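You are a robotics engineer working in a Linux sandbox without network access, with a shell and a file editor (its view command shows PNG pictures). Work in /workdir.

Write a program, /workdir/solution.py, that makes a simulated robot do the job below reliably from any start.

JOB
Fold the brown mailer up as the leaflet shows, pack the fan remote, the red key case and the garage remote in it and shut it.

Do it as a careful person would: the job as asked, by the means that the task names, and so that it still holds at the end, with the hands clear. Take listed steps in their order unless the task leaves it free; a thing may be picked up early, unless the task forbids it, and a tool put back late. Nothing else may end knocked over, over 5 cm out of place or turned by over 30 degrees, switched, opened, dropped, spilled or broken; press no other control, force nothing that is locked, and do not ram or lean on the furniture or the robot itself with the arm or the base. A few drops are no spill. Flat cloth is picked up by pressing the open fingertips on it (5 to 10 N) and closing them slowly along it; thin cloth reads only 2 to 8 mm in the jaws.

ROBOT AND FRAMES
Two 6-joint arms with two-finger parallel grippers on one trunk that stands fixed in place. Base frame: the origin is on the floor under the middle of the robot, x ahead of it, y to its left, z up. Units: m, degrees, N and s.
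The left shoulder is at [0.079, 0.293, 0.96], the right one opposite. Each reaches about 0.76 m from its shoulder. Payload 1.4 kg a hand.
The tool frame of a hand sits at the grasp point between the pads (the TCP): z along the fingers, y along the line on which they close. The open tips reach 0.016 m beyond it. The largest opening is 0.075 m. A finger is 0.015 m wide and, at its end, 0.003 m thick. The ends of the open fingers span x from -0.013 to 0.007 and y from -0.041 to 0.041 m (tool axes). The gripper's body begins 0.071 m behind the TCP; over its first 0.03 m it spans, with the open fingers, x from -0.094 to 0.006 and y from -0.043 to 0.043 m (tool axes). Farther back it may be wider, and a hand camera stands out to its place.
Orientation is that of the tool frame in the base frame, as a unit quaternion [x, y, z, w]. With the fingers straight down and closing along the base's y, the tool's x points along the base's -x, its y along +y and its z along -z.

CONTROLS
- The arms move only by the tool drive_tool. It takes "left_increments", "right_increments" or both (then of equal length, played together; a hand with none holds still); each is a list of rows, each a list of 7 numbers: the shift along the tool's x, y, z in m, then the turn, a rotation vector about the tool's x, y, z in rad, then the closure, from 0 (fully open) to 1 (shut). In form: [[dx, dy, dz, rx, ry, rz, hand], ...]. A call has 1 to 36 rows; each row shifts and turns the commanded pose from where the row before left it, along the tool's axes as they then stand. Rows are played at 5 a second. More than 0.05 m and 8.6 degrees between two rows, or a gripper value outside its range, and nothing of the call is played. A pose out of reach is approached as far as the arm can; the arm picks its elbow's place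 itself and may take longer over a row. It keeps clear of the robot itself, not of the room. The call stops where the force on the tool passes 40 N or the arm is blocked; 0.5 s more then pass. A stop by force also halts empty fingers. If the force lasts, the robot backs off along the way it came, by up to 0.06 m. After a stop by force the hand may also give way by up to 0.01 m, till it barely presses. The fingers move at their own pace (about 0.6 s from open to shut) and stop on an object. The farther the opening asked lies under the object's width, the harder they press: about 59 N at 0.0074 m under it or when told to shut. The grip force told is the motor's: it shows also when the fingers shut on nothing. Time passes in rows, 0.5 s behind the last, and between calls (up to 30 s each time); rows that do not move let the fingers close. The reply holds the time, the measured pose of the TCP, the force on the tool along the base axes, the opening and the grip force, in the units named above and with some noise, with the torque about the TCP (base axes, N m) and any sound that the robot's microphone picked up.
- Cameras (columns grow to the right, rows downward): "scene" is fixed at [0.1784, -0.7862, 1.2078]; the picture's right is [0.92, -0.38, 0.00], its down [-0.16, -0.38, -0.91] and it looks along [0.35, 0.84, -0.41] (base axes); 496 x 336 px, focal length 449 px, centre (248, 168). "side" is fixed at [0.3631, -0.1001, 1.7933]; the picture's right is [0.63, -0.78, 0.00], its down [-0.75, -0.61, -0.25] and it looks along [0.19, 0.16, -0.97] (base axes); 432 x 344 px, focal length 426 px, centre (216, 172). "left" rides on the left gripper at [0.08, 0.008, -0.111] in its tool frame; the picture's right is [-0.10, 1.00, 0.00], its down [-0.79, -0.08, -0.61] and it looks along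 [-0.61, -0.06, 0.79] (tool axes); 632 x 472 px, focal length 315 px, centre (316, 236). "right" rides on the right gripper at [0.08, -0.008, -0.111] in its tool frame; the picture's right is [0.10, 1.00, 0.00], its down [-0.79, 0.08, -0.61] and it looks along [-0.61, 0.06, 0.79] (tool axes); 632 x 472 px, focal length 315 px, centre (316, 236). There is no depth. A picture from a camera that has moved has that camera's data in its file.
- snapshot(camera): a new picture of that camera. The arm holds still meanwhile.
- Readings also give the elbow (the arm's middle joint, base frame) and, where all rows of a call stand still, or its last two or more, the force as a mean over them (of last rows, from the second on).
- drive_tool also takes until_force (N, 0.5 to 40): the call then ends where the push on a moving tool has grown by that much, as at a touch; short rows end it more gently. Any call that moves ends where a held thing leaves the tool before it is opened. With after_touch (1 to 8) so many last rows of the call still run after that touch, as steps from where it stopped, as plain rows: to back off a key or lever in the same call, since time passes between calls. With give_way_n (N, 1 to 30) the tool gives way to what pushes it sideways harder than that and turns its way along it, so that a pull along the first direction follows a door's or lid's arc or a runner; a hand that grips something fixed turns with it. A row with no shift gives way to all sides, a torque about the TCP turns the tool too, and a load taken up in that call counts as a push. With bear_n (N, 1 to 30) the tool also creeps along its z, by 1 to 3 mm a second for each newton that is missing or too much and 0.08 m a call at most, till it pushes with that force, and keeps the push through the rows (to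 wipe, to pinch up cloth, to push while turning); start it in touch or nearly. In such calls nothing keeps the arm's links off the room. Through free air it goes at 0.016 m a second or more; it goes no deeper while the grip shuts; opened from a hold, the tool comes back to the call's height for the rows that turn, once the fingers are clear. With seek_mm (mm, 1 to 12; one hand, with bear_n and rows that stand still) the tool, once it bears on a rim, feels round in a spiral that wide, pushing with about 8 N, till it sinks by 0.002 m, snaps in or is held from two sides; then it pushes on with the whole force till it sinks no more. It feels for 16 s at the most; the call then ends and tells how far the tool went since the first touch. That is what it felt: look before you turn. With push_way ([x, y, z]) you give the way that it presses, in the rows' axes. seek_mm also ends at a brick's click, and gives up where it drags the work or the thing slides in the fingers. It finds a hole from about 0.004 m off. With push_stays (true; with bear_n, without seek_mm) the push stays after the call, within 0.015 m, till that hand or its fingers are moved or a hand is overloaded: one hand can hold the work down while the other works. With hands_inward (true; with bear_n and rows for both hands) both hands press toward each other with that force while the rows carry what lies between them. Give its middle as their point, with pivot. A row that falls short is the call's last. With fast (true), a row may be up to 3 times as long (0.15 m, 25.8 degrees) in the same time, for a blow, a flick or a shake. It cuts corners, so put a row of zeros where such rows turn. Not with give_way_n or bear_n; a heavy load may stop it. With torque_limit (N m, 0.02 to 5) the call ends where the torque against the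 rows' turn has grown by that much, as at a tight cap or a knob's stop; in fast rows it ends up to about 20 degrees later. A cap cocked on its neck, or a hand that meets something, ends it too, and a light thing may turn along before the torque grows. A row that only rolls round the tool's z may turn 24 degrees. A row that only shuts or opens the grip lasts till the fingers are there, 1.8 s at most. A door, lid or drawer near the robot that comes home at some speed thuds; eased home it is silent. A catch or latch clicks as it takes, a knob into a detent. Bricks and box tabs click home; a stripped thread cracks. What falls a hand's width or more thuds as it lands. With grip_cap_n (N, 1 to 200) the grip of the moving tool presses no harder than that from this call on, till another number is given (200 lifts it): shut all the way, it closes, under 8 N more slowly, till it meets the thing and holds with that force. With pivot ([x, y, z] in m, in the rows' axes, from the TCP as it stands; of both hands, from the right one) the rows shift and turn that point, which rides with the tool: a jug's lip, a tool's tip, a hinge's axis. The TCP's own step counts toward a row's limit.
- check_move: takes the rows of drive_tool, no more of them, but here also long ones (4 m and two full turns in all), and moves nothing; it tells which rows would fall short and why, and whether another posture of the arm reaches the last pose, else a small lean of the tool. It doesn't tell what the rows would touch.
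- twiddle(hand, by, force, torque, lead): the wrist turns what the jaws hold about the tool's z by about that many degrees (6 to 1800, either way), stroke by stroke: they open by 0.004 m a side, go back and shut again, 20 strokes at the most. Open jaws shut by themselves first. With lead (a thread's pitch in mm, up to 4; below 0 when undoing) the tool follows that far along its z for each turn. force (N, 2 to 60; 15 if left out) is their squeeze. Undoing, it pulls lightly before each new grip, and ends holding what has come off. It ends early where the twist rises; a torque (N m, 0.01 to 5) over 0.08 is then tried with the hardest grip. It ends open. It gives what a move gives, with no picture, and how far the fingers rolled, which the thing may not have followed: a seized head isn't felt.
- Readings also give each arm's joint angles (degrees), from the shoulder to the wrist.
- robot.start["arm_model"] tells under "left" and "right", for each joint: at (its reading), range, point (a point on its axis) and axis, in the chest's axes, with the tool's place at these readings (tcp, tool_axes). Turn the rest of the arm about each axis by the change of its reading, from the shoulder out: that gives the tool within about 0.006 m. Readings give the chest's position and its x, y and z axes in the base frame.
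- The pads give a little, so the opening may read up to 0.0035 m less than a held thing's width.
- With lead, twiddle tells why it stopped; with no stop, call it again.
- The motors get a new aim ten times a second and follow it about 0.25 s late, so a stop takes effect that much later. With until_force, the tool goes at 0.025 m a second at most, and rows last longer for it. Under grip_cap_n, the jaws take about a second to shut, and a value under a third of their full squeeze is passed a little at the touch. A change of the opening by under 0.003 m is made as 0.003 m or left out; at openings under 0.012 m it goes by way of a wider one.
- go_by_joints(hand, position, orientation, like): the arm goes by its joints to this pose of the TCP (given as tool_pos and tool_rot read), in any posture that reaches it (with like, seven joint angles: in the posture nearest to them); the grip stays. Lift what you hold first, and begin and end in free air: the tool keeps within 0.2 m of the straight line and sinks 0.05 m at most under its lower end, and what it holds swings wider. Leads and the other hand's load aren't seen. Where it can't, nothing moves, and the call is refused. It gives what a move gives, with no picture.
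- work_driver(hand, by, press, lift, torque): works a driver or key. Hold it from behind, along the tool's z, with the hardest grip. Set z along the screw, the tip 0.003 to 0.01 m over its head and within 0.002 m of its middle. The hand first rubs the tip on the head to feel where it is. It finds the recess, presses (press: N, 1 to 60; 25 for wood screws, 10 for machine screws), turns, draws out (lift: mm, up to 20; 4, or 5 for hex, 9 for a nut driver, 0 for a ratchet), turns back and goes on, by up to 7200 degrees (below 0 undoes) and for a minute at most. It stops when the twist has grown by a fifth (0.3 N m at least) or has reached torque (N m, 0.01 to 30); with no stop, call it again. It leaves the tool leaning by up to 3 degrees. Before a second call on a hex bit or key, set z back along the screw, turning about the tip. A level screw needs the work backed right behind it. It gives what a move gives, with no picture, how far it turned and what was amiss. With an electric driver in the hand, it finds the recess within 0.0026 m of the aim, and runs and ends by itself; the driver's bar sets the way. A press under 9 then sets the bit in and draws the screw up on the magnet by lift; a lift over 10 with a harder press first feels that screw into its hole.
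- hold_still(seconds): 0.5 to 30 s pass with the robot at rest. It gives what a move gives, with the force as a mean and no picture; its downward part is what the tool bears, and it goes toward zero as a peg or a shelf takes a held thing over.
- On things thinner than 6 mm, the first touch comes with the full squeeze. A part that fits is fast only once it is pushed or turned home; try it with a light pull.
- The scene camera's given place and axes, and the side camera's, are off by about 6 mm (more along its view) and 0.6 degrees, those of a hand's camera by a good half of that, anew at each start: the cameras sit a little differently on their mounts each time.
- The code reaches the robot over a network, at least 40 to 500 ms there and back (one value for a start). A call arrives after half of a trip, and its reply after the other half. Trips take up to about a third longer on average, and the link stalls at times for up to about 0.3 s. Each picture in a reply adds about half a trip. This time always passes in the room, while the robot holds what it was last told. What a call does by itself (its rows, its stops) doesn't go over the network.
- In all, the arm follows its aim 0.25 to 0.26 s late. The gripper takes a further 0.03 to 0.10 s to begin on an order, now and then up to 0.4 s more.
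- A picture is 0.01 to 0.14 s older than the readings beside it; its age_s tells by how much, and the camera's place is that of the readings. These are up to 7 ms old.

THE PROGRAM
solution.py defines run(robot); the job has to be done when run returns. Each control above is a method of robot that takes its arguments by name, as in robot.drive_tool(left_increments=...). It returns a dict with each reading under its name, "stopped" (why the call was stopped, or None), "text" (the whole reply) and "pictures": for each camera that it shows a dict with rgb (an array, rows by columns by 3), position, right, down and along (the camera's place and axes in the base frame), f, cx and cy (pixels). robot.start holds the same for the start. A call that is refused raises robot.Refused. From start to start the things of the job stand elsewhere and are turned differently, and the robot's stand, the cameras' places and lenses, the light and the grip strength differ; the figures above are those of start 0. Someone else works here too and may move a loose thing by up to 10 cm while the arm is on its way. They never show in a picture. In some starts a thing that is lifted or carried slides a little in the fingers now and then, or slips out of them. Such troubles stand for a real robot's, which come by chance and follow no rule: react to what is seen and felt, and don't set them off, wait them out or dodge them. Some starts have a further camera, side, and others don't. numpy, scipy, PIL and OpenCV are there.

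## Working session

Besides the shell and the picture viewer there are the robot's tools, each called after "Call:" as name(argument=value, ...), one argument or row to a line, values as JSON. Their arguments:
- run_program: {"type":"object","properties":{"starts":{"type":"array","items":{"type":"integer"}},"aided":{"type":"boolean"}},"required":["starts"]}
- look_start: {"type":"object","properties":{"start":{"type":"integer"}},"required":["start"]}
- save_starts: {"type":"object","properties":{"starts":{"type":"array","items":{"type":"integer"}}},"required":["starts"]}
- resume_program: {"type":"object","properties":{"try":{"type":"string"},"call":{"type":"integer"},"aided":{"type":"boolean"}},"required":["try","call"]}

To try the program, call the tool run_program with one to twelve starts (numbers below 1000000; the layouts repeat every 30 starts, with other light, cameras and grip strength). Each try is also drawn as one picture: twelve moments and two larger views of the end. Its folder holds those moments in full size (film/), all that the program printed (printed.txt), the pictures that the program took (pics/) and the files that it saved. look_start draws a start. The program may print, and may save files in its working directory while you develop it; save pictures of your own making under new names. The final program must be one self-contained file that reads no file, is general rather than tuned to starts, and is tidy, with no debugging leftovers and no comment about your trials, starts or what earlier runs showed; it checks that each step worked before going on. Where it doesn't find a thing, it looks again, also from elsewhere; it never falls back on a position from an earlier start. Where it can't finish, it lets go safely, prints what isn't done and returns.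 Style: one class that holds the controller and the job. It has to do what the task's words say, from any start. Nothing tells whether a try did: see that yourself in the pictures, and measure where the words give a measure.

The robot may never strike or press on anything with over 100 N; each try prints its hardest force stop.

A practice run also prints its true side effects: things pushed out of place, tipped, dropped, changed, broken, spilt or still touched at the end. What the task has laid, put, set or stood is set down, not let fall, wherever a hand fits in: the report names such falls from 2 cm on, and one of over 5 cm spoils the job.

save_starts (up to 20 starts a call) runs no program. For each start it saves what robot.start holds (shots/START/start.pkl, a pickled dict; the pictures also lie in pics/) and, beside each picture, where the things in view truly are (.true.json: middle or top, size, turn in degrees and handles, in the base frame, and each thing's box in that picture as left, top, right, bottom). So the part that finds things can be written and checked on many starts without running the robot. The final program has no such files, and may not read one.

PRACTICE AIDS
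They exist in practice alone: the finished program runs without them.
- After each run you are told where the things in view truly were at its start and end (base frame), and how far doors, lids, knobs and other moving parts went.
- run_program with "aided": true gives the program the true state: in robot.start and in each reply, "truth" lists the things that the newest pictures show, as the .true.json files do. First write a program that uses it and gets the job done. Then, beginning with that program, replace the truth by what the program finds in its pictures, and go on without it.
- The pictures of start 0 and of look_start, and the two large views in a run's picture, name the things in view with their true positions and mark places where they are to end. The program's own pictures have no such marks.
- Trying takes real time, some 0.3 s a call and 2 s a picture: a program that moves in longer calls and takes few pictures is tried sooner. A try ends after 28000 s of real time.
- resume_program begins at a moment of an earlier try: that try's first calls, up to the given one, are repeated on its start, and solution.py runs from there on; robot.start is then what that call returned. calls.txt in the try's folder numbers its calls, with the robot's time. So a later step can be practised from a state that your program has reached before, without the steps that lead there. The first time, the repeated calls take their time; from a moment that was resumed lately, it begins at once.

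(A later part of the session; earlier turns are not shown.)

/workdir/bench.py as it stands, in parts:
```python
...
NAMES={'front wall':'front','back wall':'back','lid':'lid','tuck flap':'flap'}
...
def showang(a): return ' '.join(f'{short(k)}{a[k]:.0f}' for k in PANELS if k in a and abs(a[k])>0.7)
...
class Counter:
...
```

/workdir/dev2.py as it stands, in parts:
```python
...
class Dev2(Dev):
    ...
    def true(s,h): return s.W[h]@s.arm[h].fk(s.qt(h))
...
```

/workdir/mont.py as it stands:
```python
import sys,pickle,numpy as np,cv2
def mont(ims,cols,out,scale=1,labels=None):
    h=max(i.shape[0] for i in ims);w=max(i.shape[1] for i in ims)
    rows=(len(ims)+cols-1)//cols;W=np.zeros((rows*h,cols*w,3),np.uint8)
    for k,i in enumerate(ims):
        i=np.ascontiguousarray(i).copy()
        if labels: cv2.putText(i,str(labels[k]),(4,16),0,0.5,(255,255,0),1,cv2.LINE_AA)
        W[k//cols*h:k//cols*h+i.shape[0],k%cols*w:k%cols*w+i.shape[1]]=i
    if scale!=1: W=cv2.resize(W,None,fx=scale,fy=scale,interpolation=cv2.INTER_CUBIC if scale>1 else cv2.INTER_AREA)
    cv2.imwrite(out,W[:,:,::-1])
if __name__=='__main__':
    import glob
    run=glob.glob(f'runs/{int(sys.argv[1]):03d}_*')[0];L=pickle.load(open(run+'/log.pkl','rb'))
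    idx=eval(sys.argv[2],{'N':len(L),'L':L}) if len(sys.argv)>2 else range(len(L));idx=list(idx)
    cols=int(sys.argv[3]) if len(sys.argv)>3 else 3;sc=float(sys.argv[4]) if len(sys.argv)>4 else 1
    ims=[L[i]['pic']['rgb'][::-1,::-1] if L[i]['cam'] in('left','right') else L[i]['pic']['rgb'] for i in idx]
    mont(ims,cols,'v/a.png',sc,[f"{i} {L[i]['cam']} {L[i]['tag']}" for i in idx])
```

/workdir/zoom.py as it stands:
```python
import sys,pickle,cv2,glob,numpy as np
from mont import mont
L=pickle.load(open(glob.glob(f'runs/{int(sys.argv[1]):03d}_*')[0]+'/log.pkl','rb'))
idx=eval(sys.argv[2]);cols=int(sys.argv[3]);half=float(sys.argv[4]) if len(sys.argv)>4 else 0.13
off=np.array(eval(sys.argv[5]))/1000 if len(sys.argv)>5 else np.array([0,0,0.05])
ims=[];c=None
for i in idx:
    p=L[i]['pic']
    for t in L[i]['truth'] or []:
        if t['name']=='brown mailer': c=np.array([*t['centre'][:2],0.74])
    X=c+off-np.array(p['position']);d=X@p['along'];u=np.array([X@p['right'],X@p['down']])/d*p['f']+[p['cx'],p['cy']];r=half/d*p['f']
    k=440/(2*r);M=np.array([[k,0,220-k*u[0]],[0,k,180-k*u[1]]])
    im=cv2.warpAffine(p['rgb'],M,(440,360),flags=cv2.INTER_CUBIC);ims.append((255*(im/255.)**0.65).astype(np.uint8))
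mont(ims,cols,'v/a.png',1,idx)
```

```bash
cd /workdir; cat fit0.py fit1.py fit2.py fit3.py; ls runs | tr '\n' ' '; du -sh runs shots; df -h . | tail -1; python3 -c "import cv2,scipy,numpy;print(cv2.__version__,scipy.__version__,numpy.__version__)"; nproc
```

```text
from dev import *
from scipy.ndimage import map_coordinates
half=[(0,-112.5),(6.7,-115.3),(9.5,-122),(90,-122),(90,-120),(119,-118.5),(143.5,-105),(143.5,-63),(143.5,-60.5),(156,-60.5),(156,-56.5),(163,-56),(223.3,-53.5),(223.3,-41),(226,-40),(226,-22),(223.3,-21),(223.3,21),(226,22),(226,40),(223.3,41),(223.3,53.5),(163,56),(156,56.5),(156,60.5),(143.5,60.5),(143.5,63),(143.5,105),(119,118.5),(90,120),(83,125),(95,129.5),(110,141),(124,156),(135,172.5),(135,211),(82,230),(82,236.5),(76.5,236.5),(76.5,273),(74,283),(67,290.5),(57,293.3),(0,293.3)]
def samples(half,step=4):
    poly=np.array(half+[(-x,y) for x,y in half[-2:0:-1]],float);P=[];N=[]
    for a,b in zip(poly,np.roll(poly,-1,0)):
        l=np.linalg.norm(b-a)
        if l<6: continue
        n=int(l/step);t=(b-a)/l
        for k in range(n): P.append(a+(b-a)*(k+.5)/n);N.append([t[1],-t[0]])
    return np.c_[np.array(P)/1000,np.full(len(P),0.003)],np.c_[N,np.zeros(len(N))]
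def feat(rgb):
    f=cv2.GaussianBlur(rgb.astype(np.float32),(0,0),0.7)+8
    return np.log(f[...,0]/f[...,1]),f.max(2)
def fit(p,C,P,N,ranges=(30,20,12,6,4,3,3)):
    F,V=feat(p['rgb'])
    for rg in ranges:
        uv=proj(p,C,P);n=proj(p,C,P+N*1e-3)-uv
        t=proj(p,C,P+np.cross(N,[0,0,1])*1e-3)-uv;t/=np.linalg.norm(t,axis=1)[:,None]
        n-=t*(n*t).sum(1)[:,None];n/=np.linalg.norm(n,axis=1)[:,None]
        s=np.arange(-rg-3,rg+3.1,0.5);g=uv[:,None]+s[None,:,None]*n[:,None]-0.5
        f=map_coordinates(F,[g[...,1],g[...,0]],order=1,cval=np.nan);v=map_coordinates(V,[g[...,1],g[...,0]],order=1,cval=0)
        d=f[:,3:-9]-f[:,9:-3];d=np.nan_to_num(d)*(np.minimum(v[:,:-12],v[:,12:])>85)
        k=d.argmax(1);ok=d.max(1)>0.15;off=s[6:-6][k]
        tgt=uv+off[:,None]*n
        for it in range(4):
            r=((proj(p,C,P)-tgt)*n).sum(1);J=[]
            for j in range(6):
                e=np.zeros(6);e[j]=1e-5;C2=C@mk(Rot.from_rotvec(e[3:]).as_matrix(),e[:3])
                J.append((((proj(p,C2,P)-tgt)*n).sum(1)-r)/1e-5)
            J=np.array(J).T;w=ok/(1+(r/(rg/3))**2)
            x=-np.linalg.solve(J.T@(J*w[:,None])+np.diag([1e4]*3+[1e2]*3)*rg,J.T@(w*r))
            C=C@mk(Rot.from_rotvec(x[3:]).as_matrix(),x[:3])
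    return C,ok.sum(),np.sqrt(np.mean(r[ok]**2))
if __name__=='__main__':
    L=pickle.load(open('runs/004_start0/log.pkl','rb'))
    M=mk(rz(-70),[0.464,0.022,0.74]);P,N=samples(half);ims=[]
    for i in [3,4,5,6,7,8,9,19]:
        p=L[i]['pic'];C0=inv(M)@camT(p);C,n,e=fit(p,C0,P,N);D=inv(C0)@C
        print(i,n,round(e,2),D[:3,3]*1000,np.degrees(Rot.from_matrix(D[:3,:3]).as_rotvec()))
        im=rect(p,C,(-0.24,0.24,-0.13,0.30),0.00033333).astype(float);im[im.max(2)<80]=np.nan;ims.append(im)
    A=np.nan_to_num(np.nanmedian(ims,0)).astype(np.uint8)
    for x in range(-240,240,10):
        for y in range(-130,300,10): cv2.circle(A,((x+240)*3,(300-y)*3),2 if x%50==0 and y%50==0 else 0,(255,0,0),-1)
    for x,y in half: cv2.circle(A,(int((x+240)*3),int((300-y)*3)),2,(0,0,255),-1)
    cv2.imwrite('v/a.png',A[...,::-1])
from fit0 import *
from mont import mont
import sys
def coarse(p,C,P,N):
    F,V=feat(p['rgb']);S=np.tanh((cv2.GaussianBlur(F,(0,0),2)-0.02)/0.06)*(V>70)
    best=(-1e9,)
    for roll in (-6,-3,0,3,6):
        C2=C@mk(rz(roll));a=proj(p,C2,P-N*0.005);b=proj(p,C2,P+N*0.005)
        sh=np.stack(np.meshgrid(np.arange(-48,49,4),np.arange(-48,49,4)),-1).reshape(-1,1,2)
        def look(u):
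            u=np.rint(u+sh).astype(int);ok=(u[...,0]>=0)&(u[...,0]<S.shape[1])&(u[...,1]>=0)&(u[...,1]<S.shape[0])
            return S[u[...,1].clip(0,S.shape[0]-1),u[...,0].clip(0,S.shape[1]-1)]*ok
        A=look(a);B=look(b);sc=(np.clip(A,0,1)*np.clip(-B,0,1)).sum(1);k=sc.argmax()
        if sc[k]>best[0]: best=(sc[k],C2,sh[k,0])
    return best[1]@mk(Rot.from_rotvec([best[2][1]/p['f'],-best[2][0]/p['f'],0]).as_matrix())
if __name__=='__main__':
  for run in sys.argv[1:]:
    L=pickle.load(open(f'runs/{run}/log.pkl','rb'))
    M=mframe([t for l in L for t in l['truth'] if t['name']=='brown mailer'][0]);P,N=samples(half);ims=[]
    for i,l in enumerate(L):
        if l['tag']!='cal': continue
        p=l['pic'];C0=inv(M)@camT(p);C,n,e=fit(p,coarse(p,C0,P,N),P,N,(16,12,8,5,3,3));D=inv(C0)@C
        l['C']=M@C;l['n']=n;l['e']=e
        if i%3==0: print(i,n,round(e,2),(D[:3,3]*1000).round(1),np.degrees(Rot.from_matrix(D[:3,:3]).as_rotvec()).round(2))
    pickle.dump(L,open(f'runs/{run}/fit.pkl','wb'))
from dev import *
from scipy.optimize import least_squares
import sys
am=pickle.load(open('shots/0/start.pkl','rb'))['arm_model']
def se(x): return mk(Rot.from_rotvec(x[3:]).as_matrix(),x[:3])
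def grav(arm,q):
    T,P,A=arm.fk(q,True)
    pts=[(1,1.5,(P[1]+P[2])/2),(2,1.0,(P[2]+P[3])/2),(3,0.45,(P[3]+P[4])/2),(4,0.4,P[5]),(5,0.7,T[:3,3]+T[:3,:3]@[-0.04,0,-0.09])]
    return np.array([sum(m*9.81*np.cross(c-P[i],[0,0,-1])@A[i] for j,m,c in pts if j>=i) for i in range(6)])
for run in sys.argv[1:]:
  L=pickle.load(open(f'runs/{run}/fit.pkl','rb'))
  for h in H:
    arm=Arm(am[h],np.array([0,0,0.96]));S=[l for l in L if l['cam']==h and 'C' in l and l['n']>140]
    X=[inv(pose(l['r'],h))@camT(l['pic']) for l in S]
    X0=mk(Rot.from_matrix([x[:3,:3] for x in X]).mean().as_matrix(),np.mean([x[:3,3] for x in X],0))
    Q=[arm.ik(camT(l['pic'])@inv(X0),np.radians(l['r'][h+'_joint angles'])[Arm.J])[0] for l in S]
    Qc=[arm.ik(l['cmd'][h],q)[0] for l,q in zip(S,Q)]
    G=np.array([grav(arm,q) for q in Q]);Q=np.array(Q);Dq=np.array(Qc)-Q
    if run==sys.argv[1]: print(X0,np.degrees(Dq).round(1)[:6])
    for mode in ['off','off+sag','off+sag+play','off+sag+play+lag','all']:
        def res(x,raw=False):
            W=se(np.r_[x[12:14],0,0,0,x[14]]);out=[]
            for l,q,g,dq in zip(S,Q,G,Dq):
                qq=q+x[:6]
                if 'sag' in mode or mode=='all': qq=qq+x[15:21]*g
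                if 'play' in mode or mode=='all': qq=qq+x[21:27]*np.tanh(g/0.05)
                if 'lag' in mode or mode=='all': qq=qq+x[27:33]*dq
                if mode=='all': qq=qq+x[33:39]*(q-Q.mean(0))
                T=W@arm.fk(qq);Tt=l['C']@inv(X0@se(x[6:12]));D=inv(T)@Tt
                out.append(np.r_[T[:3,:3]@D[:3,3]/0.001,Rot.from_matrix(D[:3,:3]).as_rotvec()/0.006])
            if raw: return np.array(out)
            return np.r_[np.ravel(out),x[:6]/0.04,x[6:9]/0.003,x[9:12]/0.006,x[12:14]/0.0005,x[14]/0.005,x[15:21]/0.02,x[21:27]/0.01,x[27:33]/1,x[33:39]/0.02]
        x=least_squares(res,np.zeros(39),loss='soft_l1',x_scale=0.01).x;r=res(x,True)
        print(run,h,mode,len(S),'rms',r.std(0).round(2))
        if mode in('off','all'): print('    off',np.degrees(x[:6]).round(2),'mount',(x[6:9]*1000).round(1),np.degrees(x[9:12]).round(2))
        if mode=='all': print('    sag',np.degrees(x[15:21]).round(2),'play',np.degrees(x[21:27]).round(2),'lag',x[27:33].round(2),'scale',x[33:].round(3))
from dev import *
from scipy.optimize import least_squares
import sys
am=pickle.load(open('shots/0/start.pkl','rb'))['arm_model']
def se(x): return mk(Rot.from_rotvec(x[3:]).as_matrix(),x[:3])
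for run in sys.argv[1:]:
  L=pickle.load(open(f'runs/{run}/fit.pkl','rb'))
  for h in H:
    arm=Arm(am[h],np.array([0,0,0.96]));S=[l for l in L if l['cam']==h and 'C' in l and l['n']>140]
    X=[inv(pose(l['r'],h))@camT(l['pic']) for l in S]
    X0=mk(Rot.from_matrix([x[:3,:3] for x in X]).mean().as_matrix(),np.mean([x[:3,3] for x in X],0))
    Q=np.array([arm.ik(camT(l['pic'])@inv(X0),np.radians(l['r'][h+'_joint angles'])[Arm.J])[0] for l in S])
    B=mk(p=arm.pt[0])
    for mode,sw in [('off',[1e-5]*6),('shift',[0.03]*3+[1e-5]*3),('base',[0.03]*3+[0.03,0.03,1e-5])]:
        def res(x,raw=False):
            W=B@se(x[12:18])@inv(B);out=[]
            for l,q in zip(S,Q):
                T=W@arm.fk(q+x[:6]);Tt=l['C']@inv(X0@se(x[6:12]));D=inv(T)@Tt
                out.append(np.r_[T[:3,:3]@D[:3,3]/0.0015,Rot.from_matrix(D[:3,:3]).as_rotvec()/0.005])
            if raw: return np.array(out)*[1.5,1.5,1.5,0.286,0.286,0.286]
            return np.r_[np.ravel(out),x[:6]/0.04,x[6:9]/0.003,x[9:12]/0.006,x[12:18]/sw]
        x=least_squares(res,np.zeros(18),x_scale=0.01).x;r=res(x,True)
        print(run,h,mode,'rms',r.std(0).round(2),'off',np.degrees(x[:6]).round(2),'mount',(x[6:9]*1000).round(1),np.degrees(x[9:12]).round(2),'base',(x[12:15]*1000).round(1),np.degrees(x[15:]).round(2))
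003_start0 004_start0 005_start3 005_start8 006_start3 006_start8 007_start3 008_start3 009_start3 010_start3 011_start3 012_start3 013_start3 014_start3 015_start3 016_start3 017_start3 018_start3 019_start3 020_start3 021_start3 022_start3 023_start3 024_start3 025_start3 026_start3 027_start3 028_start3 029_start3 030_start3 031_start3 032_start3 033_start3 034_start3 035_start3 036_start3 037_start3 038_start3 039_start3 040_start3 041_start3 042_start3 043_start3 044_start3 045_start3 046_start3 047_start3 048_start3 049_start3 050_start3 051_start3 052_start3 053_start3 054_start3 055_start3 056_start3 057_start3 058_start3 059_start3 060_start3 061_start3 062_start3 063_start3 064_start3 065_start3 066_start3 067_start3 068_start3 069_start3 070_start3 071_start3 1.4G	runs
118M	shots
/dev/vda        252G  2.9G   79G   4% /
4.12.0 1.16.1 2.3.5
2
```

Call:
save_starts(
  starts=[30,31,32,33,34,35,36,37,38,39,40,41,42,43,44,45,46,47,48,49],
)

```text
shots/30: start.pkl, pics/000_scene.true.json, pics/000_right.true.json, pics/000_left.true.json, pics/000_side.true.json
shots/31: start.pkl, pics/000_scene.true.json, pics/000_right.true.json, pics/000_left.true.json, pics/000_side.true.json
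shots/32: start.pkl, pics/000_scene.true.json, pics/000_right.true.json, pics/000_left.true.json, pics/000_side.true.json
shots/33: start.pkl, pics/000_scene.true.json, pics/000_right.true.json, pics/000_left.true.json, pics/000_side.true.json
shots/34: start.pkl, pics/000_scene.true.json, pics/000_right.true.json, pics/000_left.true.json, pics/000_side.true.json
shots/35: start.pkl, pics/000_scene.true.json, pics/000_right.true.json, pics/000_left.true.json, pics/000_side.true.json
shots/36: start.pkl, pics/000_scene.true.json, pics/000_right.true.json, pics/000_left.true.json, pics/000_side.true.json
shots/37: start.pkl, pics/000_scene.true.json, pics/000_right.true.json, pics/000_left.true.json, pics/000_side.true.json
shots/38: start.pkl, pics/000_scene.true.json, pics/000_right.true.json, pics/000_left.true.json, pics/000_side.true.json
shots/39: start.pkl, pics/000_scene.true.json, pics/000_right.true.json, pics/000_left.true.json, pics/000_side.true.json
shots/40: start.pkl, pics/000_scene.true.json, pics/000_right.true.json, pics/000_left.true.json, pics/000_side.true.json
shots/41: start.pkl, pics/000_scene.true.json, pics/000_right.true.json, pics/000_left.true.json, pics/000_side.true.json
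shots/42: start.pkl, pics/000_scene.true.json, pics/000_right.true.json, pics/000_left.true.json, pics/000_side.true.json
shots/43: start.pkl, pics/000_scene.true.json, pics/000_right.true.json, pics/000_left.true.json, pics/000_side.true.json
shots/44: start.pkl, pics/000_scene.true.json, pics/000_right.true.json, pics/000_left.true.json, pics/000_side.true.json
shots/45: start.pkl, pics/000_scene.true.json, pics/000_right.true.json, pics/000_left.true.json, pics/000_side.true.json
shots/46: start.pkl, pics/000_scene.true.json, pics/000_right.true.json, pics/000_left.true.json, pics/000_side.true.json
shots/47: start.pkl, pics/000_scene.true.json, pics/000_right.true.json, pics/000_left.true.json, pics/000_side.true.json
shots/48: start.pkl, pics/000_scene.true.json, pics/000_right.true.json, pics/000_left.true.json, pics/000_side.true.json
shots/49: start.pkl, pics/000_scene.true.json, pics/000_right.true.json, pics/000_left.true.json, pics/000_side.true.json
```

View /workdir/start0/pics/000_scene.png

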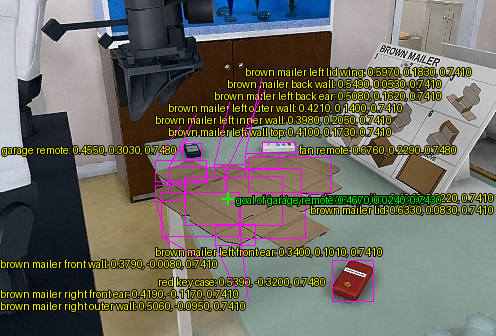

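Call:
save_starts(
  starts=[900001,900002,900003,900004,900005,700106,700107,700108,700109,700110,512311,512312,512313,512314,512315,1216,1217,1218,1219,1220],
)

```text
shots/900001: start.pkl, pics/000_scene.true.json, pics/000_right.true.json, pics/000_left.true.json, pics/000_side.true.json
shots/900002: start.pkl, pics/000_scene.true.json, pics/000_right.true.json, pics/000_left.true.json, pics/000_side.true.json
shots/900003: start.pkl, pics/000_scene.true.json, pics/000_right.true.json, pics/000_left.true.json, pics/000_side.true.json
shots/900004: start.pkl, pics/000_scene.true.json, pics/000_right.true.json, pics/000_left.true.json, pics/000_side.true.json
shots/900005: start.pkl, pics/000_scene.true.json, pics/000_right.true.json, pics/000_left.true.json, pics/000_side.true.json
shots/700106: start.pkl, pics/000_scene.true.json, pics/000_right.true.json, pics/000_left.true.json, pics/000_side.true.json
shots/700107: start.pkl, pics/000_scene.true.json, pics/000_right.true.json, pics/000_left.true.json, pics/000_side.true.json
shots/700108: start.pkl, pics/000_scene.true.json, pics/000_right.true.json, pics/000_left.true.json, pics/000_side.true.json
shots/700109: start.pkl, pics/000_scene.true.json, pics/000_right.true.json, pics/000_left.true.json, pics/000_side.true.json
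shots/700110: start.pkl, pics/000_scene.true.json, pics/000_right.true.json, pics/000_left.true.json, pics/000_side.true.json
shots/512311: start.pkl, pics/000_scene.true.json, pics/000_right.true.json, pics/000_left.true.json, pics/000_side.true.json
shots/512312: start.pkl, pics/000_scene.true.json, pics/000_right.true.json, pics/000_left.true.json, pics/000_side.true.json
shots/512313: start.pkl, pics/000_scene.true.json, pics/000_right.true.json, pics/000_left.true.json, pics/000_side.true.json
shots/512314: start.pkl, pics/000_scene.true.json, pics/000_right.true.json, pics/000_left.true.json, pics/000_side.true.json
shots/512315: start.pkl, pics/000_scene.true.json, pics/000_right.true.json, pics/000_left.true.json, pics/000_side.true.json
shots/1216: start.pkl, pics/000_scene.true.json, pics/000_right.true.json, pics/000_left.true.json, pics/000_side.true.json
shots/1217: start.pkl, pics/000_scene.true.json, pics/000_right.true.json, pics/000_left.true.json, pics/000_side.true.json
shots/1218: start.pkl, pics/000_scene.true.json, pics/000_right.true.json, pics/000_left.true.json, pics/000_side.true.json
shots/1219: start.pkl, pics/000_scene.true.json, pics/000_right.true.json, pics/000_left.true.json, pics/000_side.true.json
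shots/1220: start.pkl, pics/000_scene.true.json, pics/000_right.true.json, pics/000_left.true.json, pics/000_side.true.json
```

```bash
cd /workdir; python3 -c "
import pickle,numpy as np
from mont import mont
S=[pickle.load(open(f'shots/{i}/start.pkl','rb')) for i in range(50)]
np.set_printoptions(precision=2,suppress=True,linewidth=170)
for i,s in enumerate(S[:50:3]):
    p=s['pictures']['scene'];q=s['pictures']['side'];l=s['pictures']['left']
    print(3*i,np.array(p['position']),np.array(p['along']),p['rgb'].shape[:2],round(p['f']),'|',np.array(q['position']),np.array(q['along']),q['rgb'].shape[:2],round(q['f']),'|',l['rgb'].shape[:2],round(l['f']),np.array(s['chest position']))
mont([s['pictures']['scene']['rgb'] for s in S[30:42]],4,'v/a.png',0.8,list(range(30,42)))
print(S[0].keys(),S[0]['pictures']['scene'].keys())
"
```

```text
0 [ 0.18 -0.79  1.21] [ 0.35  0.84 -0.41] (336, 496) 449 | [ 0.36 -0.1   1.79] [ 0.19  0.16 -0.97] (344, 432) 426 | (472, 632) 315 [-0.   -0.    0.96]
3 [ 0.04 -0.87  1.17] [ 0.37  0.85 -0.38] (336, 496) 452 | [ 0.72 -0.03  1.77] [-0.31 -0.   -0.95] (344, 432) 403 | (472, 632) 315 [-0.   -0.    0.96]
6 [ 0.34 -0.91  1.06] [ 0.19  0.94 -0.29] (336, 496) 446 | [0.22 0.02 1.83] [ 0.22  0.05 -0.97] (344, 432) 358 | (472, 632) 315 [-0.   -0.    0.96]
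9 [ 0.16 -0.76  1.11] [ 0.33  0.9  -0.29] (336, 496) 462 | [ 0.17 -0.04  1.78] [ 0.35  0.16 -0.92] (344, 432) 435 | (472, 632) 315 [-0.    0.    0.96]
12 [ 0.03 -0.82  1.1 ] [ 0.45  0.83 -0.32] (336, 496) 411 | [0.58 0.12 1.78] [-0.19 -0.07 -0.98] (344, 432) 412 | (472, 632) 315 [-0.   -0.    0.96]
15 [ 0.15 -0.91  1.06] [ 0.31  0.92 -0.26] (336, 496) 462 | [ 0.2  -0.19  1.79] [ 0.19  0.22 -0.96] (344, 432) 373 | (472, 632) 315 [-0.    0.    0.96]
18 [ 0.1  -0.91  1.17] [ 0.41  0.84 -0.36] (336, 496) 456 | [0.39 0.06 1.76] [ 0.13 -0.11 -0.99] (344, 432) 299 | (472, 632) 315 [-0.   -0.    0.96]
21 [-0.17  0.7   1.28] [ 0.6  -0.63 -0.48] (336, 496) 452 | [ 0.24 -0.08  1.79] [ 0.08  0.21 -0.97] (344, 432) 342 | (472, 632) 315 [-0.    0.    0.96]
24 [ 0.14 -1.24  1.34] [ 0.27  0.87 -0.41] (336, 496) 462 | [0.14 0.33 2.2 ] [ 0.21 -0.25 -0.95] (344, 432) 473 | (472, 632) 315 [0.   0.   0.96]
27 [ 0.26 -0.76  1.07] [ 0.21  0.94 -0.28] (336, 496) 462 | [0.22 0.01 1.78] [ 0.25  0.13 -0.96] (344, 432) 467 | (472, 632) 315 [0.   0.   0.96]
30 [ 0.18 -0.78  1.22] [ 0.34  0.84 -0.43] (336, 496) 443 | [0.12 0.25 2.15] [ 0.27 -0.16 -0.95] (344, 432) 473 | (472, 632) 315 [-0.    0.    0.96]
33 [0.25 0.81 1.08] [ 0.23 -0.94 -0.26] (336, 496) 462 | [ 0.72 -0.19  1.76] [-0.36  0.13 -0.92] (344, 432) 328 | (472, 632) 315 [-0.   -0.    0.96]
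36 [0.11 0.71 1.12] [ 0.39 -0.86 -0.32] (336, 496) 454 | [0.31 0.03 1.78] [ 0.21 -0.07 -0.98] (344, 432) 360 | (472, 632) 315 [ 0.   -0.    0.96]
39 [0.3  0.95 1.2 ] [ 0.13 -0.89 -0.44] (336, 496) 401 | [0.14 0.02 1.78] [ 0.35  0.03 -0.93] (344, 432) 425 | (472, 632) 315 [ 0.   -0.    0.96]
42 [0.08 0.79 1.07] [ 0.4  -0.88 -0.28] (336, 496) 462 | [ 0.7  -0.12  1.75] [-0.34  0.11 -0.93] (344, 432) 360 | (472, 632) 315 [0.   0.   0.96]
45 [0.22 0.82 1.1 ] [ 0.22 -0.92 -0.33] (336, 496) 462 | [ 0.18 -0.06  1.8 ] [ 0.28  0.01 -0.96] (344, 432) 444 | (472, 632) 315 [ 0.   -0.    0.96]
48 [0.33 0.68 1.09] [ 0.16 -0.95 -0.28] (336, 496) 432 | [0.36 0.01 1.77] [ 0.15 -0.06 -0.99] (344, 432) 304 | (472, 632) 315 [-0.    0.    0.96]
dict_keys(['stopped', 'text', 't', 'left_tool_pos', 'left_tool_rot', 'left_force', 'left_ft_torque', 'left_grip_width', 'left_grasp_force', 'left_joint angles', 'left_elbow', 'right_tool_pos', 'right_tool_rot', 'right_force', 'right_ft_torque', 'right_grip_width', 'right_grasp_force', 'right_joint angles', 'right_elbow', 'chest position', 'chest axes', 'pictures', 'arm_model']) dict_keys(['position', 'right', 'down', 'along', 'f', 'cx', 'cy', 'age_s', 'rgb'])
```

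View /workdir/v/a.png

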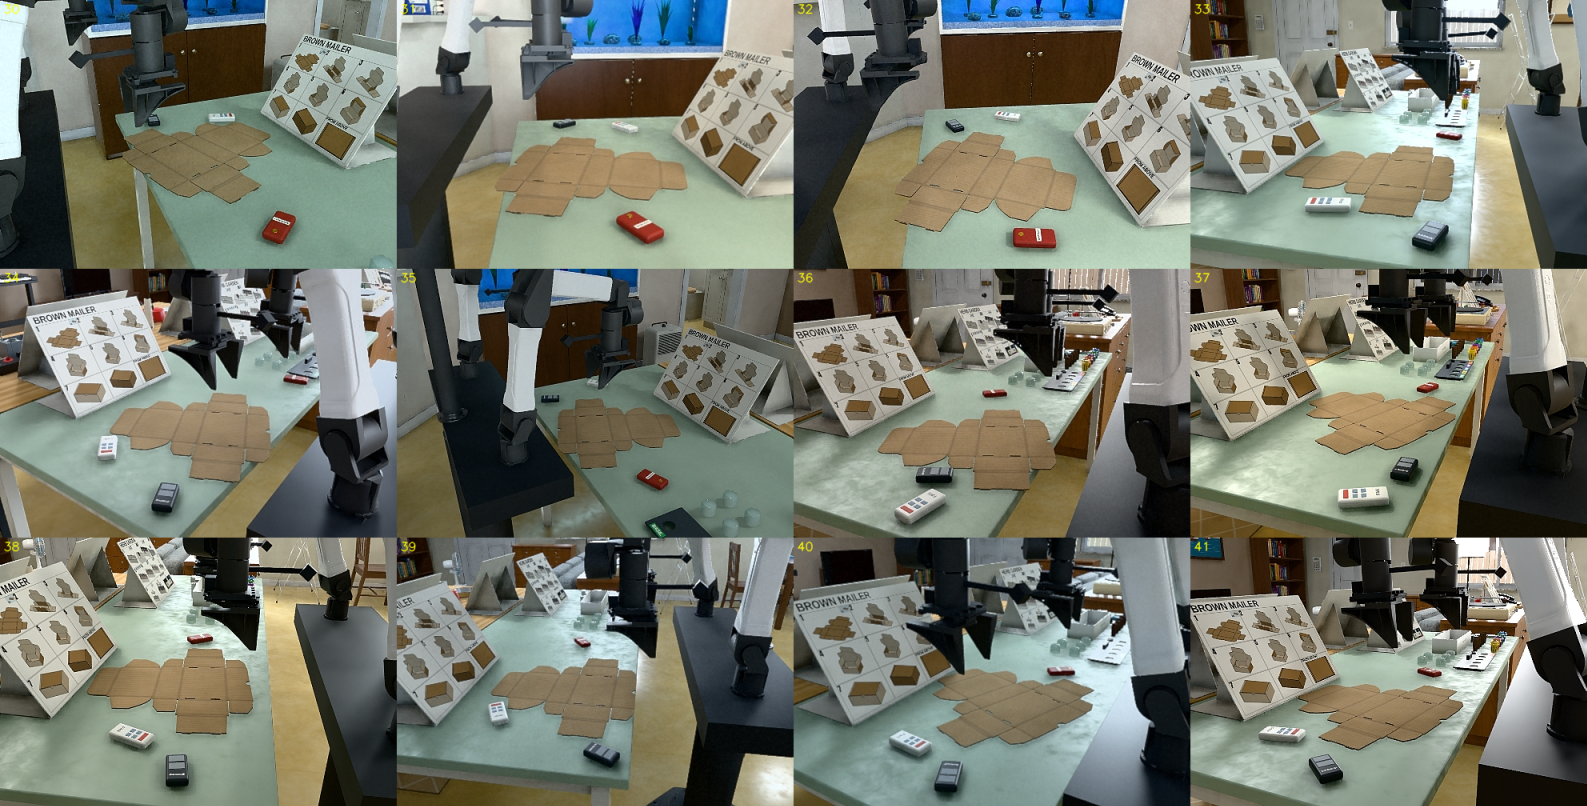

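```bash
cd /workdir; python3 -c "
import pickle,glob
from bench import NAMES,showang
for r in range(50,72):
    f=glob.glob(f'runs/{r:03d}_*/log.pkl')
    if not f: continue
    L=pickle.load(open(f[0],'rb'))
    from collections import Counter
    l=L[-1];a={NAMES[t['name'][13:]]:t['now'] for t in l['truth'] if 'now' in t and t['name'][13:] in NAMES}
    print(r,len(L),dict(Counter(l['cam'] for l in L)),showang(a))
"; python3 zoom.py 62 "[0,1,2,3,4,5,6,7,8]" 3 0.2; ls old
```

```text
50 24 {'side': 16, 'scene': 8} FW55 BW51 LFE70 LBE67 RFE69 RBE70
51 35 {'side': 21, 'scene': 14} FW61 LFE47 LBE53 LO19 LT1 LI27 RFE69 RO50 RI26
52 11 {'side': 6, 'scene': 5} FW92 BW48 LFE102 LBE63 LO46 LT1 LI27 RFE64 RI26
53 12 {'side': 8, 'scene': 4} FW49 BW44 LFE102 LBE92 RFE97 RBE92
54 35 {'side': 21, 'scene': 14} FW57 BW57 LFE77 LBE92 LO57 LT1 LI28 RFE95 RT1 RI28
55 7 {'side': 4, 'scene': 3} FW92 BW49 LFE105 LBE91 LO57 LT1 LI28 RT1 RI29
56 7 {'side': 4, 'scene': 3} BW46 LFE90 LBE93 LO43 LT1 LI28 RFE96 RT1 RI28
57 9 {'side': 5, 'scene': 4} FW56 BW56 LFE124 LBE92 LO14 LI27 RO60 RT1 RI28
58 34 {'side': 21, 'scene': 13} FW57 BW48 LFE68 LBE44 RO54 RT1 RI19
59 14 {'side': 9, 'scene': 5} FW62 BW47 LFE86 LBE70 RFE97 RBE92 RO58 RT1
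60 28 {'side': 15, 'scene': 13} BW82 LFE104 LBE92 RFE89 RBE87 RO45 RT6 RI110
61 19 {'side': 10, 'scene': 9} BW82 LFE101 LBE88 RFE90 RBE90 RO90 RT61 RI118
62 28 {'side': 15, 'scene': 13} BW88 LFE93 LBE83 RFE89 RBE89 RO89 RT84 RI83
63 15 {'side': 8, 'scene': 7} BW90 LFE102 LBE90 RFE90 RBE90 RO90 RT84 RI81
64 21 {'side': 11, 'scene': 10} FW86 BW90 LFE104 LBE92 LO1 RFE90 RO90 RT66 RI114
65 20 {'side': 11, 'scene': 9} FW87 BW90 LID-1 LFE100 LBE92 LO1 RFE90 RO90 RT81 RI98
66 32 {'side': 19, 'scene': 13} LID-1 LFE89 LBE89 LO52 LT54 LI62 LW-1 RFE90 RO90 RT89 RI90
67 17 {'side': 8, 'scene': 7, 'left': 1, 'right': 1} FW89 LID-1 LO90 LT85 LI94 RO90 RT89 RI90
68 36 {'side': 21, 'scene': 15} FW90 BW91 LID2 TF102 LFE90 LO90 LT85 LI94 RBE90 RT89 RW1
69 17 {'side': 10, 'scene': 7} FW90 BW91 LID1 LO90 LT86 LI94 RO90 RT89 RI90 RW11
70 46 {'side': 25, 'scene': 21} FW91 BW91 LID54 TF68 LFE90 LT85 LW89 RO90 RT88 RI92 RW89
71 30 {'side': 15, 'scene': 15} FW89 BW91 LID91 TF89 LFE90 LO90 LT85 LI95 LW89 RO90 RT88 RI92 RW89
col.py
dev.py
dev2.py
dev3.py
front_exp.py
```

View /workdir/v/a.png

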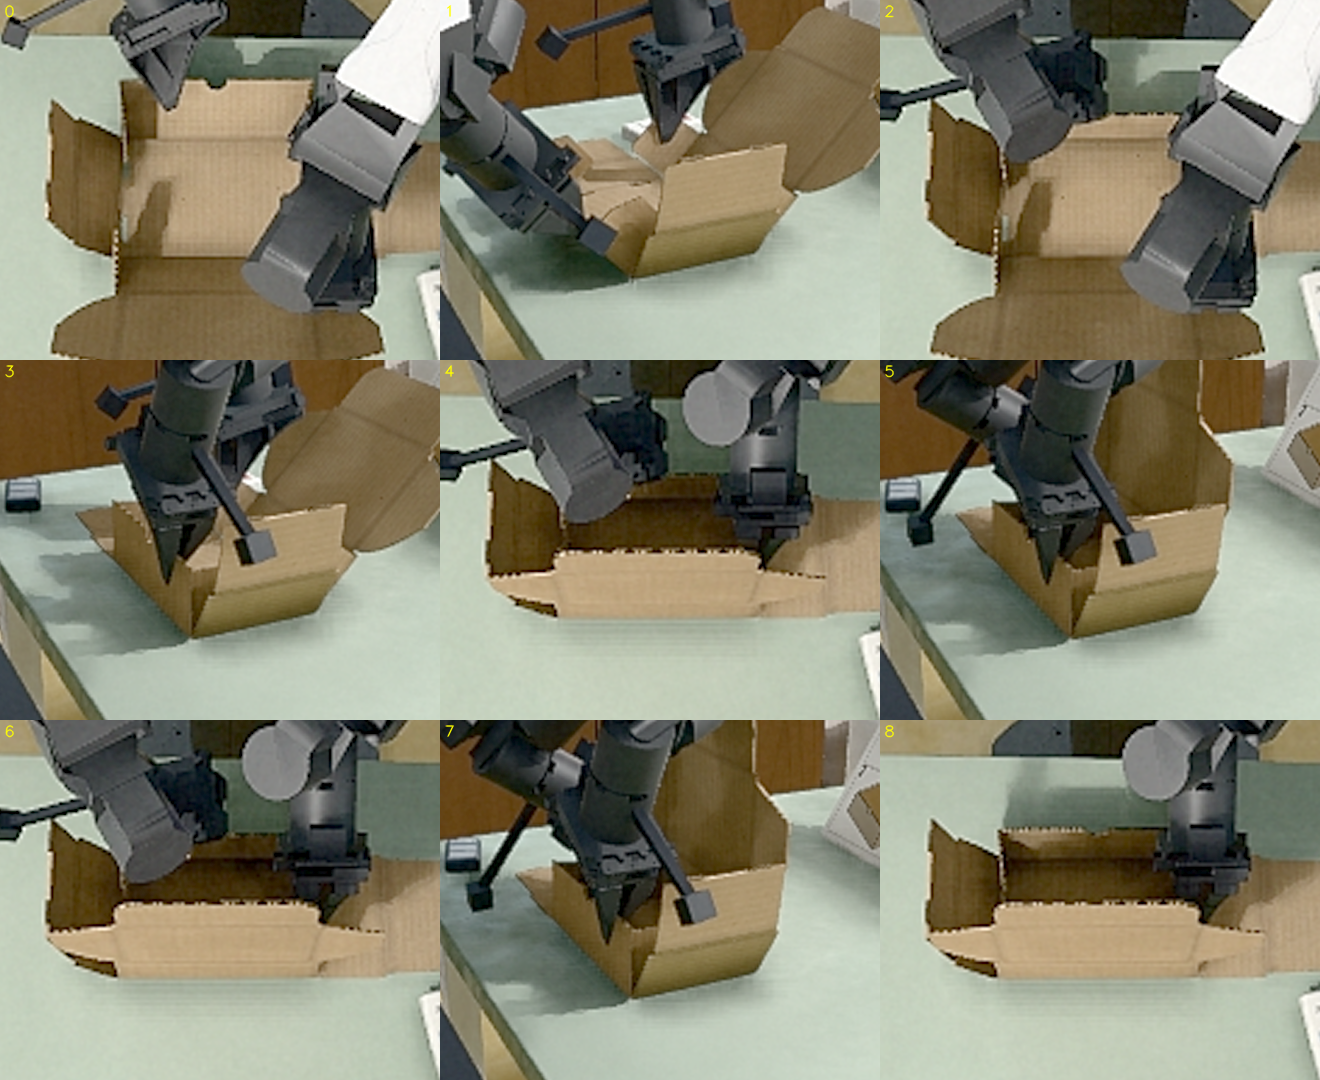

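```bash
cd /workdir; cat > colstat.py <<'E'
import pickle,json,glob,numpy as np,cv2
from core import *
from mont import mont
np.set_printoptions(precision=2,suppress=True,linewidth=190)
def load(i):
    s=pickle.load(open(f'shots/{i}/start.pkl','rb'));tr={}
    for f in glob.glob(f'shots/{i}/pics/*.true.json'): tr.update({t['name']:t for t in json.load(open(f))['things']})
    return s,tr
ALL=sorted(int(f.split('/')[1]) for f in glob.glob('shots/*'))
if __name__=='__main__':
  ims=[]
  for i in range(30,42):
    s,tr=load(i)
    for c in('side','scene','left','right'):
        p=s['pictures'][c];X,Y=np.meshgrid(np.arange(280,680,2.),np.arange(-450,350,2.))
        P=np.stack([X,Y,0*X+745],-1).reshape(-1,3)-1000*np.array(p['position']);d=P@p['along']
        u=(P@p['right']/d*p['f']+p['cx']).astype(int);v=(P@p['down']/d*p['f']+p['cy']).astype(int)
        h,w=p['rgb'].shape[:2];ok=(d>0)&(u>=0)&(u<w)&(v>=0)&(v<h)
        f=np.log(cv2.GaussianBlur(p['rgb'].astype(np.float32),(0,0),0.8)+8)[v[ok],u[ok]]
        a,b=f[:,0]-f[:,1],f[:,2]-f[:,1]
        H=np.histogram2d(b,a,bins=(150,190),range=((-0.9,0.6),(-0.5,1.4)))[0]
        im=cv2.applyColorMap((np.log1p(H)/9*255).clip(0,255).astype(np.uint8)[::-1],cv2.COLORMAP_INFERNO)[...,::-1].copy()
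        im[:,50]//=2;im[:,50]+=60;im[59]//=2;im[59]+=60;ims.append(im)
  mont(ims,8,'v/a.png',1,[f'{30+k//4} {"side scene left right".split()[k%4]}' for k in range(48)])
E
python3 colstat.py
```

```text
(no output)
```

View /workdir/v/a.png

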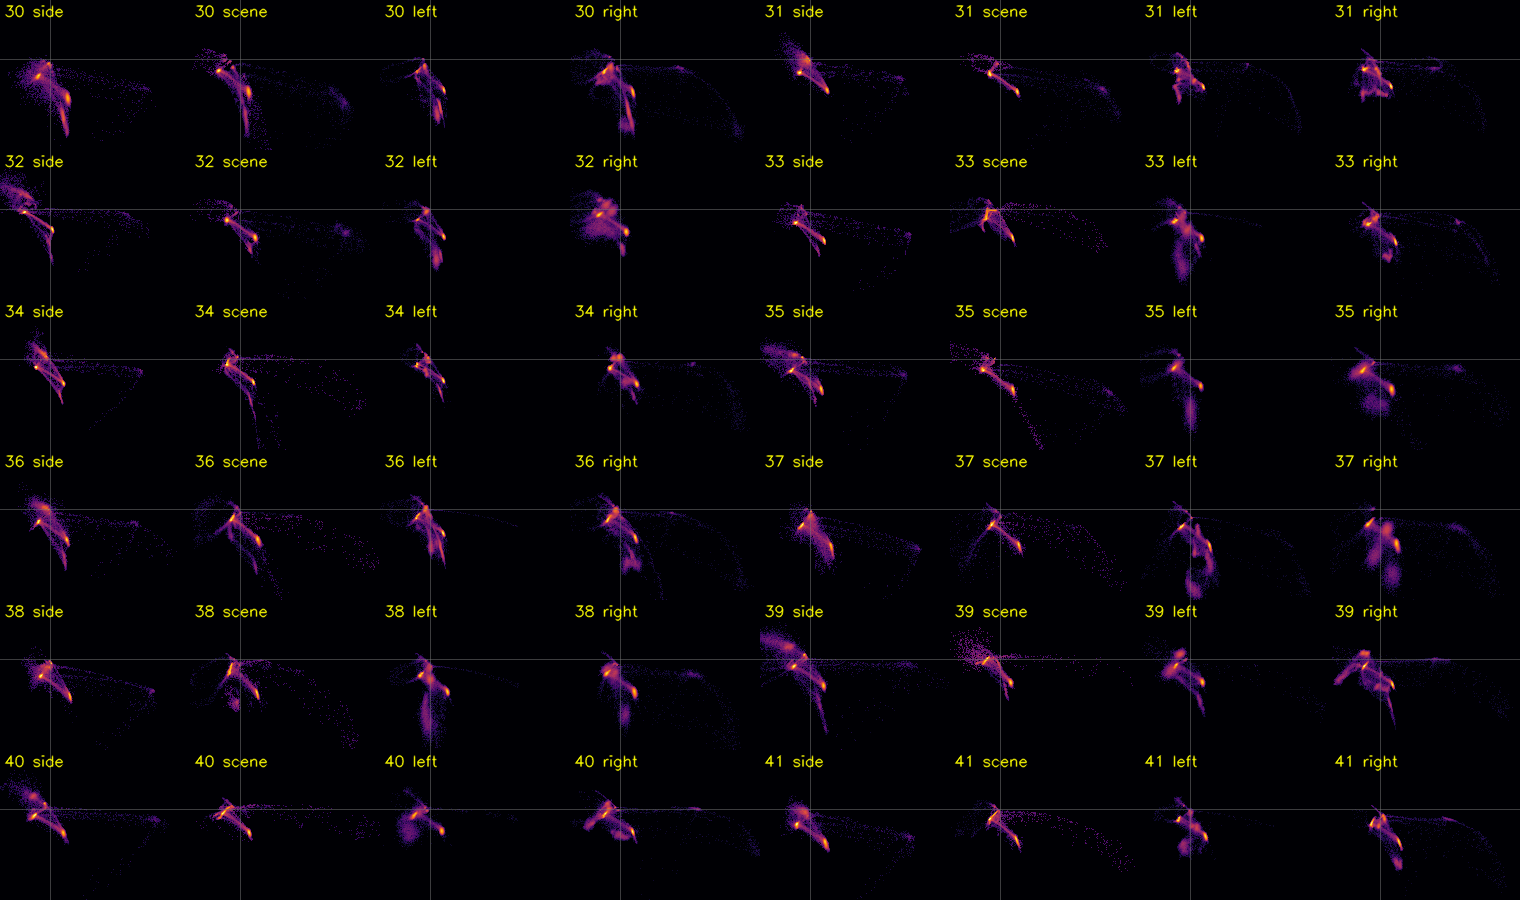

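```bash
cd /workdir; cat > colstat2.py <<'E'
from colstat import *
def modes(p):
    f=np.log(cv2.GaussianBlur(p['rgb'].astype(np.float32),(0,0),1.0)+8).reshape(-1,3)[::3]
    a,b=f[:,0]-f[:,1],f[:,2]-f[:,1];out=[]
    ok=f[:,1]>np.log(70)
    H=cv2.GaussianBlur(np.histogram2d(a[ok],b[ok],bins=120,range=((-0.6,0.6),(-0.6,0.6)))[0],(0,0),2)
    T=np.sqrt(H[:-27,18:]*H[27:,:-18]);i,j=np.unravel_index(T.argmax(),T.shape);c=np.array([i*0.01-0.595,(j+18)*0.01-0.595])
    for c in (c,c+[0.27,-0.18]):
        for k in range(6): m=ok&(np.hypot(a-c[0],b-c[1])<0.05);c=np.array([a[m].mean(),b[m].mean()])
        out+=[*c,np.exp(np.median(f[m,1]))-8]
    return np.array(out)
L=pickle.load(open('runs/005_start8/fit.pkl','rb'))
for l in L[::4]: print(l['cam'],modes(l['pic']))
L=pickle.load(open('runs/070_start3/log.pkl','rb'))
for l in L[::7]: print(l['cam'],modes(l['pic']))
for c in('side','scene','left','right'):
    M=np.array([modes(load(i)[0]['pictures'][c]) for i in ALL]);D=np.c_[M,M[:,3:5]-M[:,:2],M[:,5]/M[:,2]]
    print(c);print(np.nanpercentile(D,[0,5,50,95,100],axis=0))
E
python3 colstat2.py 2>/dev/null
```

```text
left [ -0.18  -0.04 191.43   0.09  -0.21 146.76]
left [ -0.16  -0.04 208.39   0.09  -0.21 147.19]
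left [ -0.17  -0.05 214.46   0.09  -0.2  169.11]
left [ -0.17  -0.04 195.53   0.09  -0.21 155.78]
left [ -0.18  -0.03 207.86   0.09  -0.2  168.75]
left [ -0.17  -0.05 192.28   0.09  -0.2  150.07]
right [ -0.16  -0.07 232.42   0.12  -0.24 169.98]
right [ -0.14  -0.06 227.85   0.12  -0.23 162.61]
right [ -0.16  -0.07 218.4    0.11  -0.23 178.37]
right [ -0.16  -0.07 219.73   0.12  -0.23 181.77]
right [ -0.16  -0.07 215.67   0.11  -0.23 173.96]
right [ -0.15  -0.07 220.28   0.11  -0.23 165.37]
side [ -0.09  -0.14 189.93   0.21  -0.36 141.99]
scene [ -0.1   -0.12 206.35   0.19  -0.37 122.43]
side [ -0.09  -0.14 199.91   0.21  -0.36 139.28]
scene [ -0.1   -0.12 207.83   0.19  -0.36 131.96]
side [ -0.09  -0.14 197.83   0.21  -0.36 156.25]
scene [ -0.1   -0.12 206.68   0.19  -0.36 127.15]
side [ -0.09  -0.14 197.37   0.22  -0.37 134.42]
side
[[ -0.26  -0.17 132.55   0.02  -0.38  97.13   0.26  -0.22   0.61]
 [ -0.21  -0.16 141.05   0.08  -0.36 104.51   0.27  -0.21   0.67]
 [ -0.14  -0.08 168.35   0.14  -0.27 123.65   0.28  -0.18   0.75]
 [ -0.09  -0.03 195.42   0.2   -0.19 146.21   0.29  -0.16   0.8 ]
 [ -0.05   0.01 204.23   0.23  -0.15 161.13   0.3   -0.15   0.81]]
scene
[[ -0.25  -0.16 126.9    0.03  -0.37  90.63   0.24  -0.21   0.68]
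 [ -0.18  -0.15 144.84   0.09  -0.34 107.96   0.25  -0.21   0.69]
 [ -0.13  -0.09 172.73   0.14  -0.27 125.81   0.27  -0.18   0.73]
 [ -0.08  -0.03 201.6    0.2   -0.19 144.92   0.29  -0.15   0.77]
 [ -0.05  -0.01 223.47   0.21  -0.16 165.05   0.3   -0.14   0.79]]
left
[[ -0.28  -0.22 135.52  -0.01  -0.41 103.68   0.21  -0.25   0.73]
 [ -0.18  -0.15 149.23   0.09  -0.34 116.24   0.25  -0.19   0.75]
 [ -0.14  -0.08 172.56   0.13  -0.25 139.81   0.27  -0.17   0.81]
 [ -0.08  -0.02 218.49   0.2   -0.18 172.17   0.28  -0.15   0.86]
 [  0.04   0.01 234.42   0.32  -0.15 188.8    0.29  -0.14   0.87]]
right
[[ -0.21  -0.2  130.68   0.06  -0.39  91.23   0.26  -0.21   0.62]
 [ -0.19  -0.14 142.01   0.09  -0.33 101.49   0.26  -0.2    0.68]
 [ -0.14  -0.09 172.33   0.14  -0.26 127.79   0.28  -0.18   0.74]
 [ -0.08  -0.02 203.7    0.19  -0.18 155.05   0.29  -0.16   0.8 ]
 [ -0.03  -0.01 234.81   0.25  -0.17 179.78   0.29  -0.15   0.82]]
```

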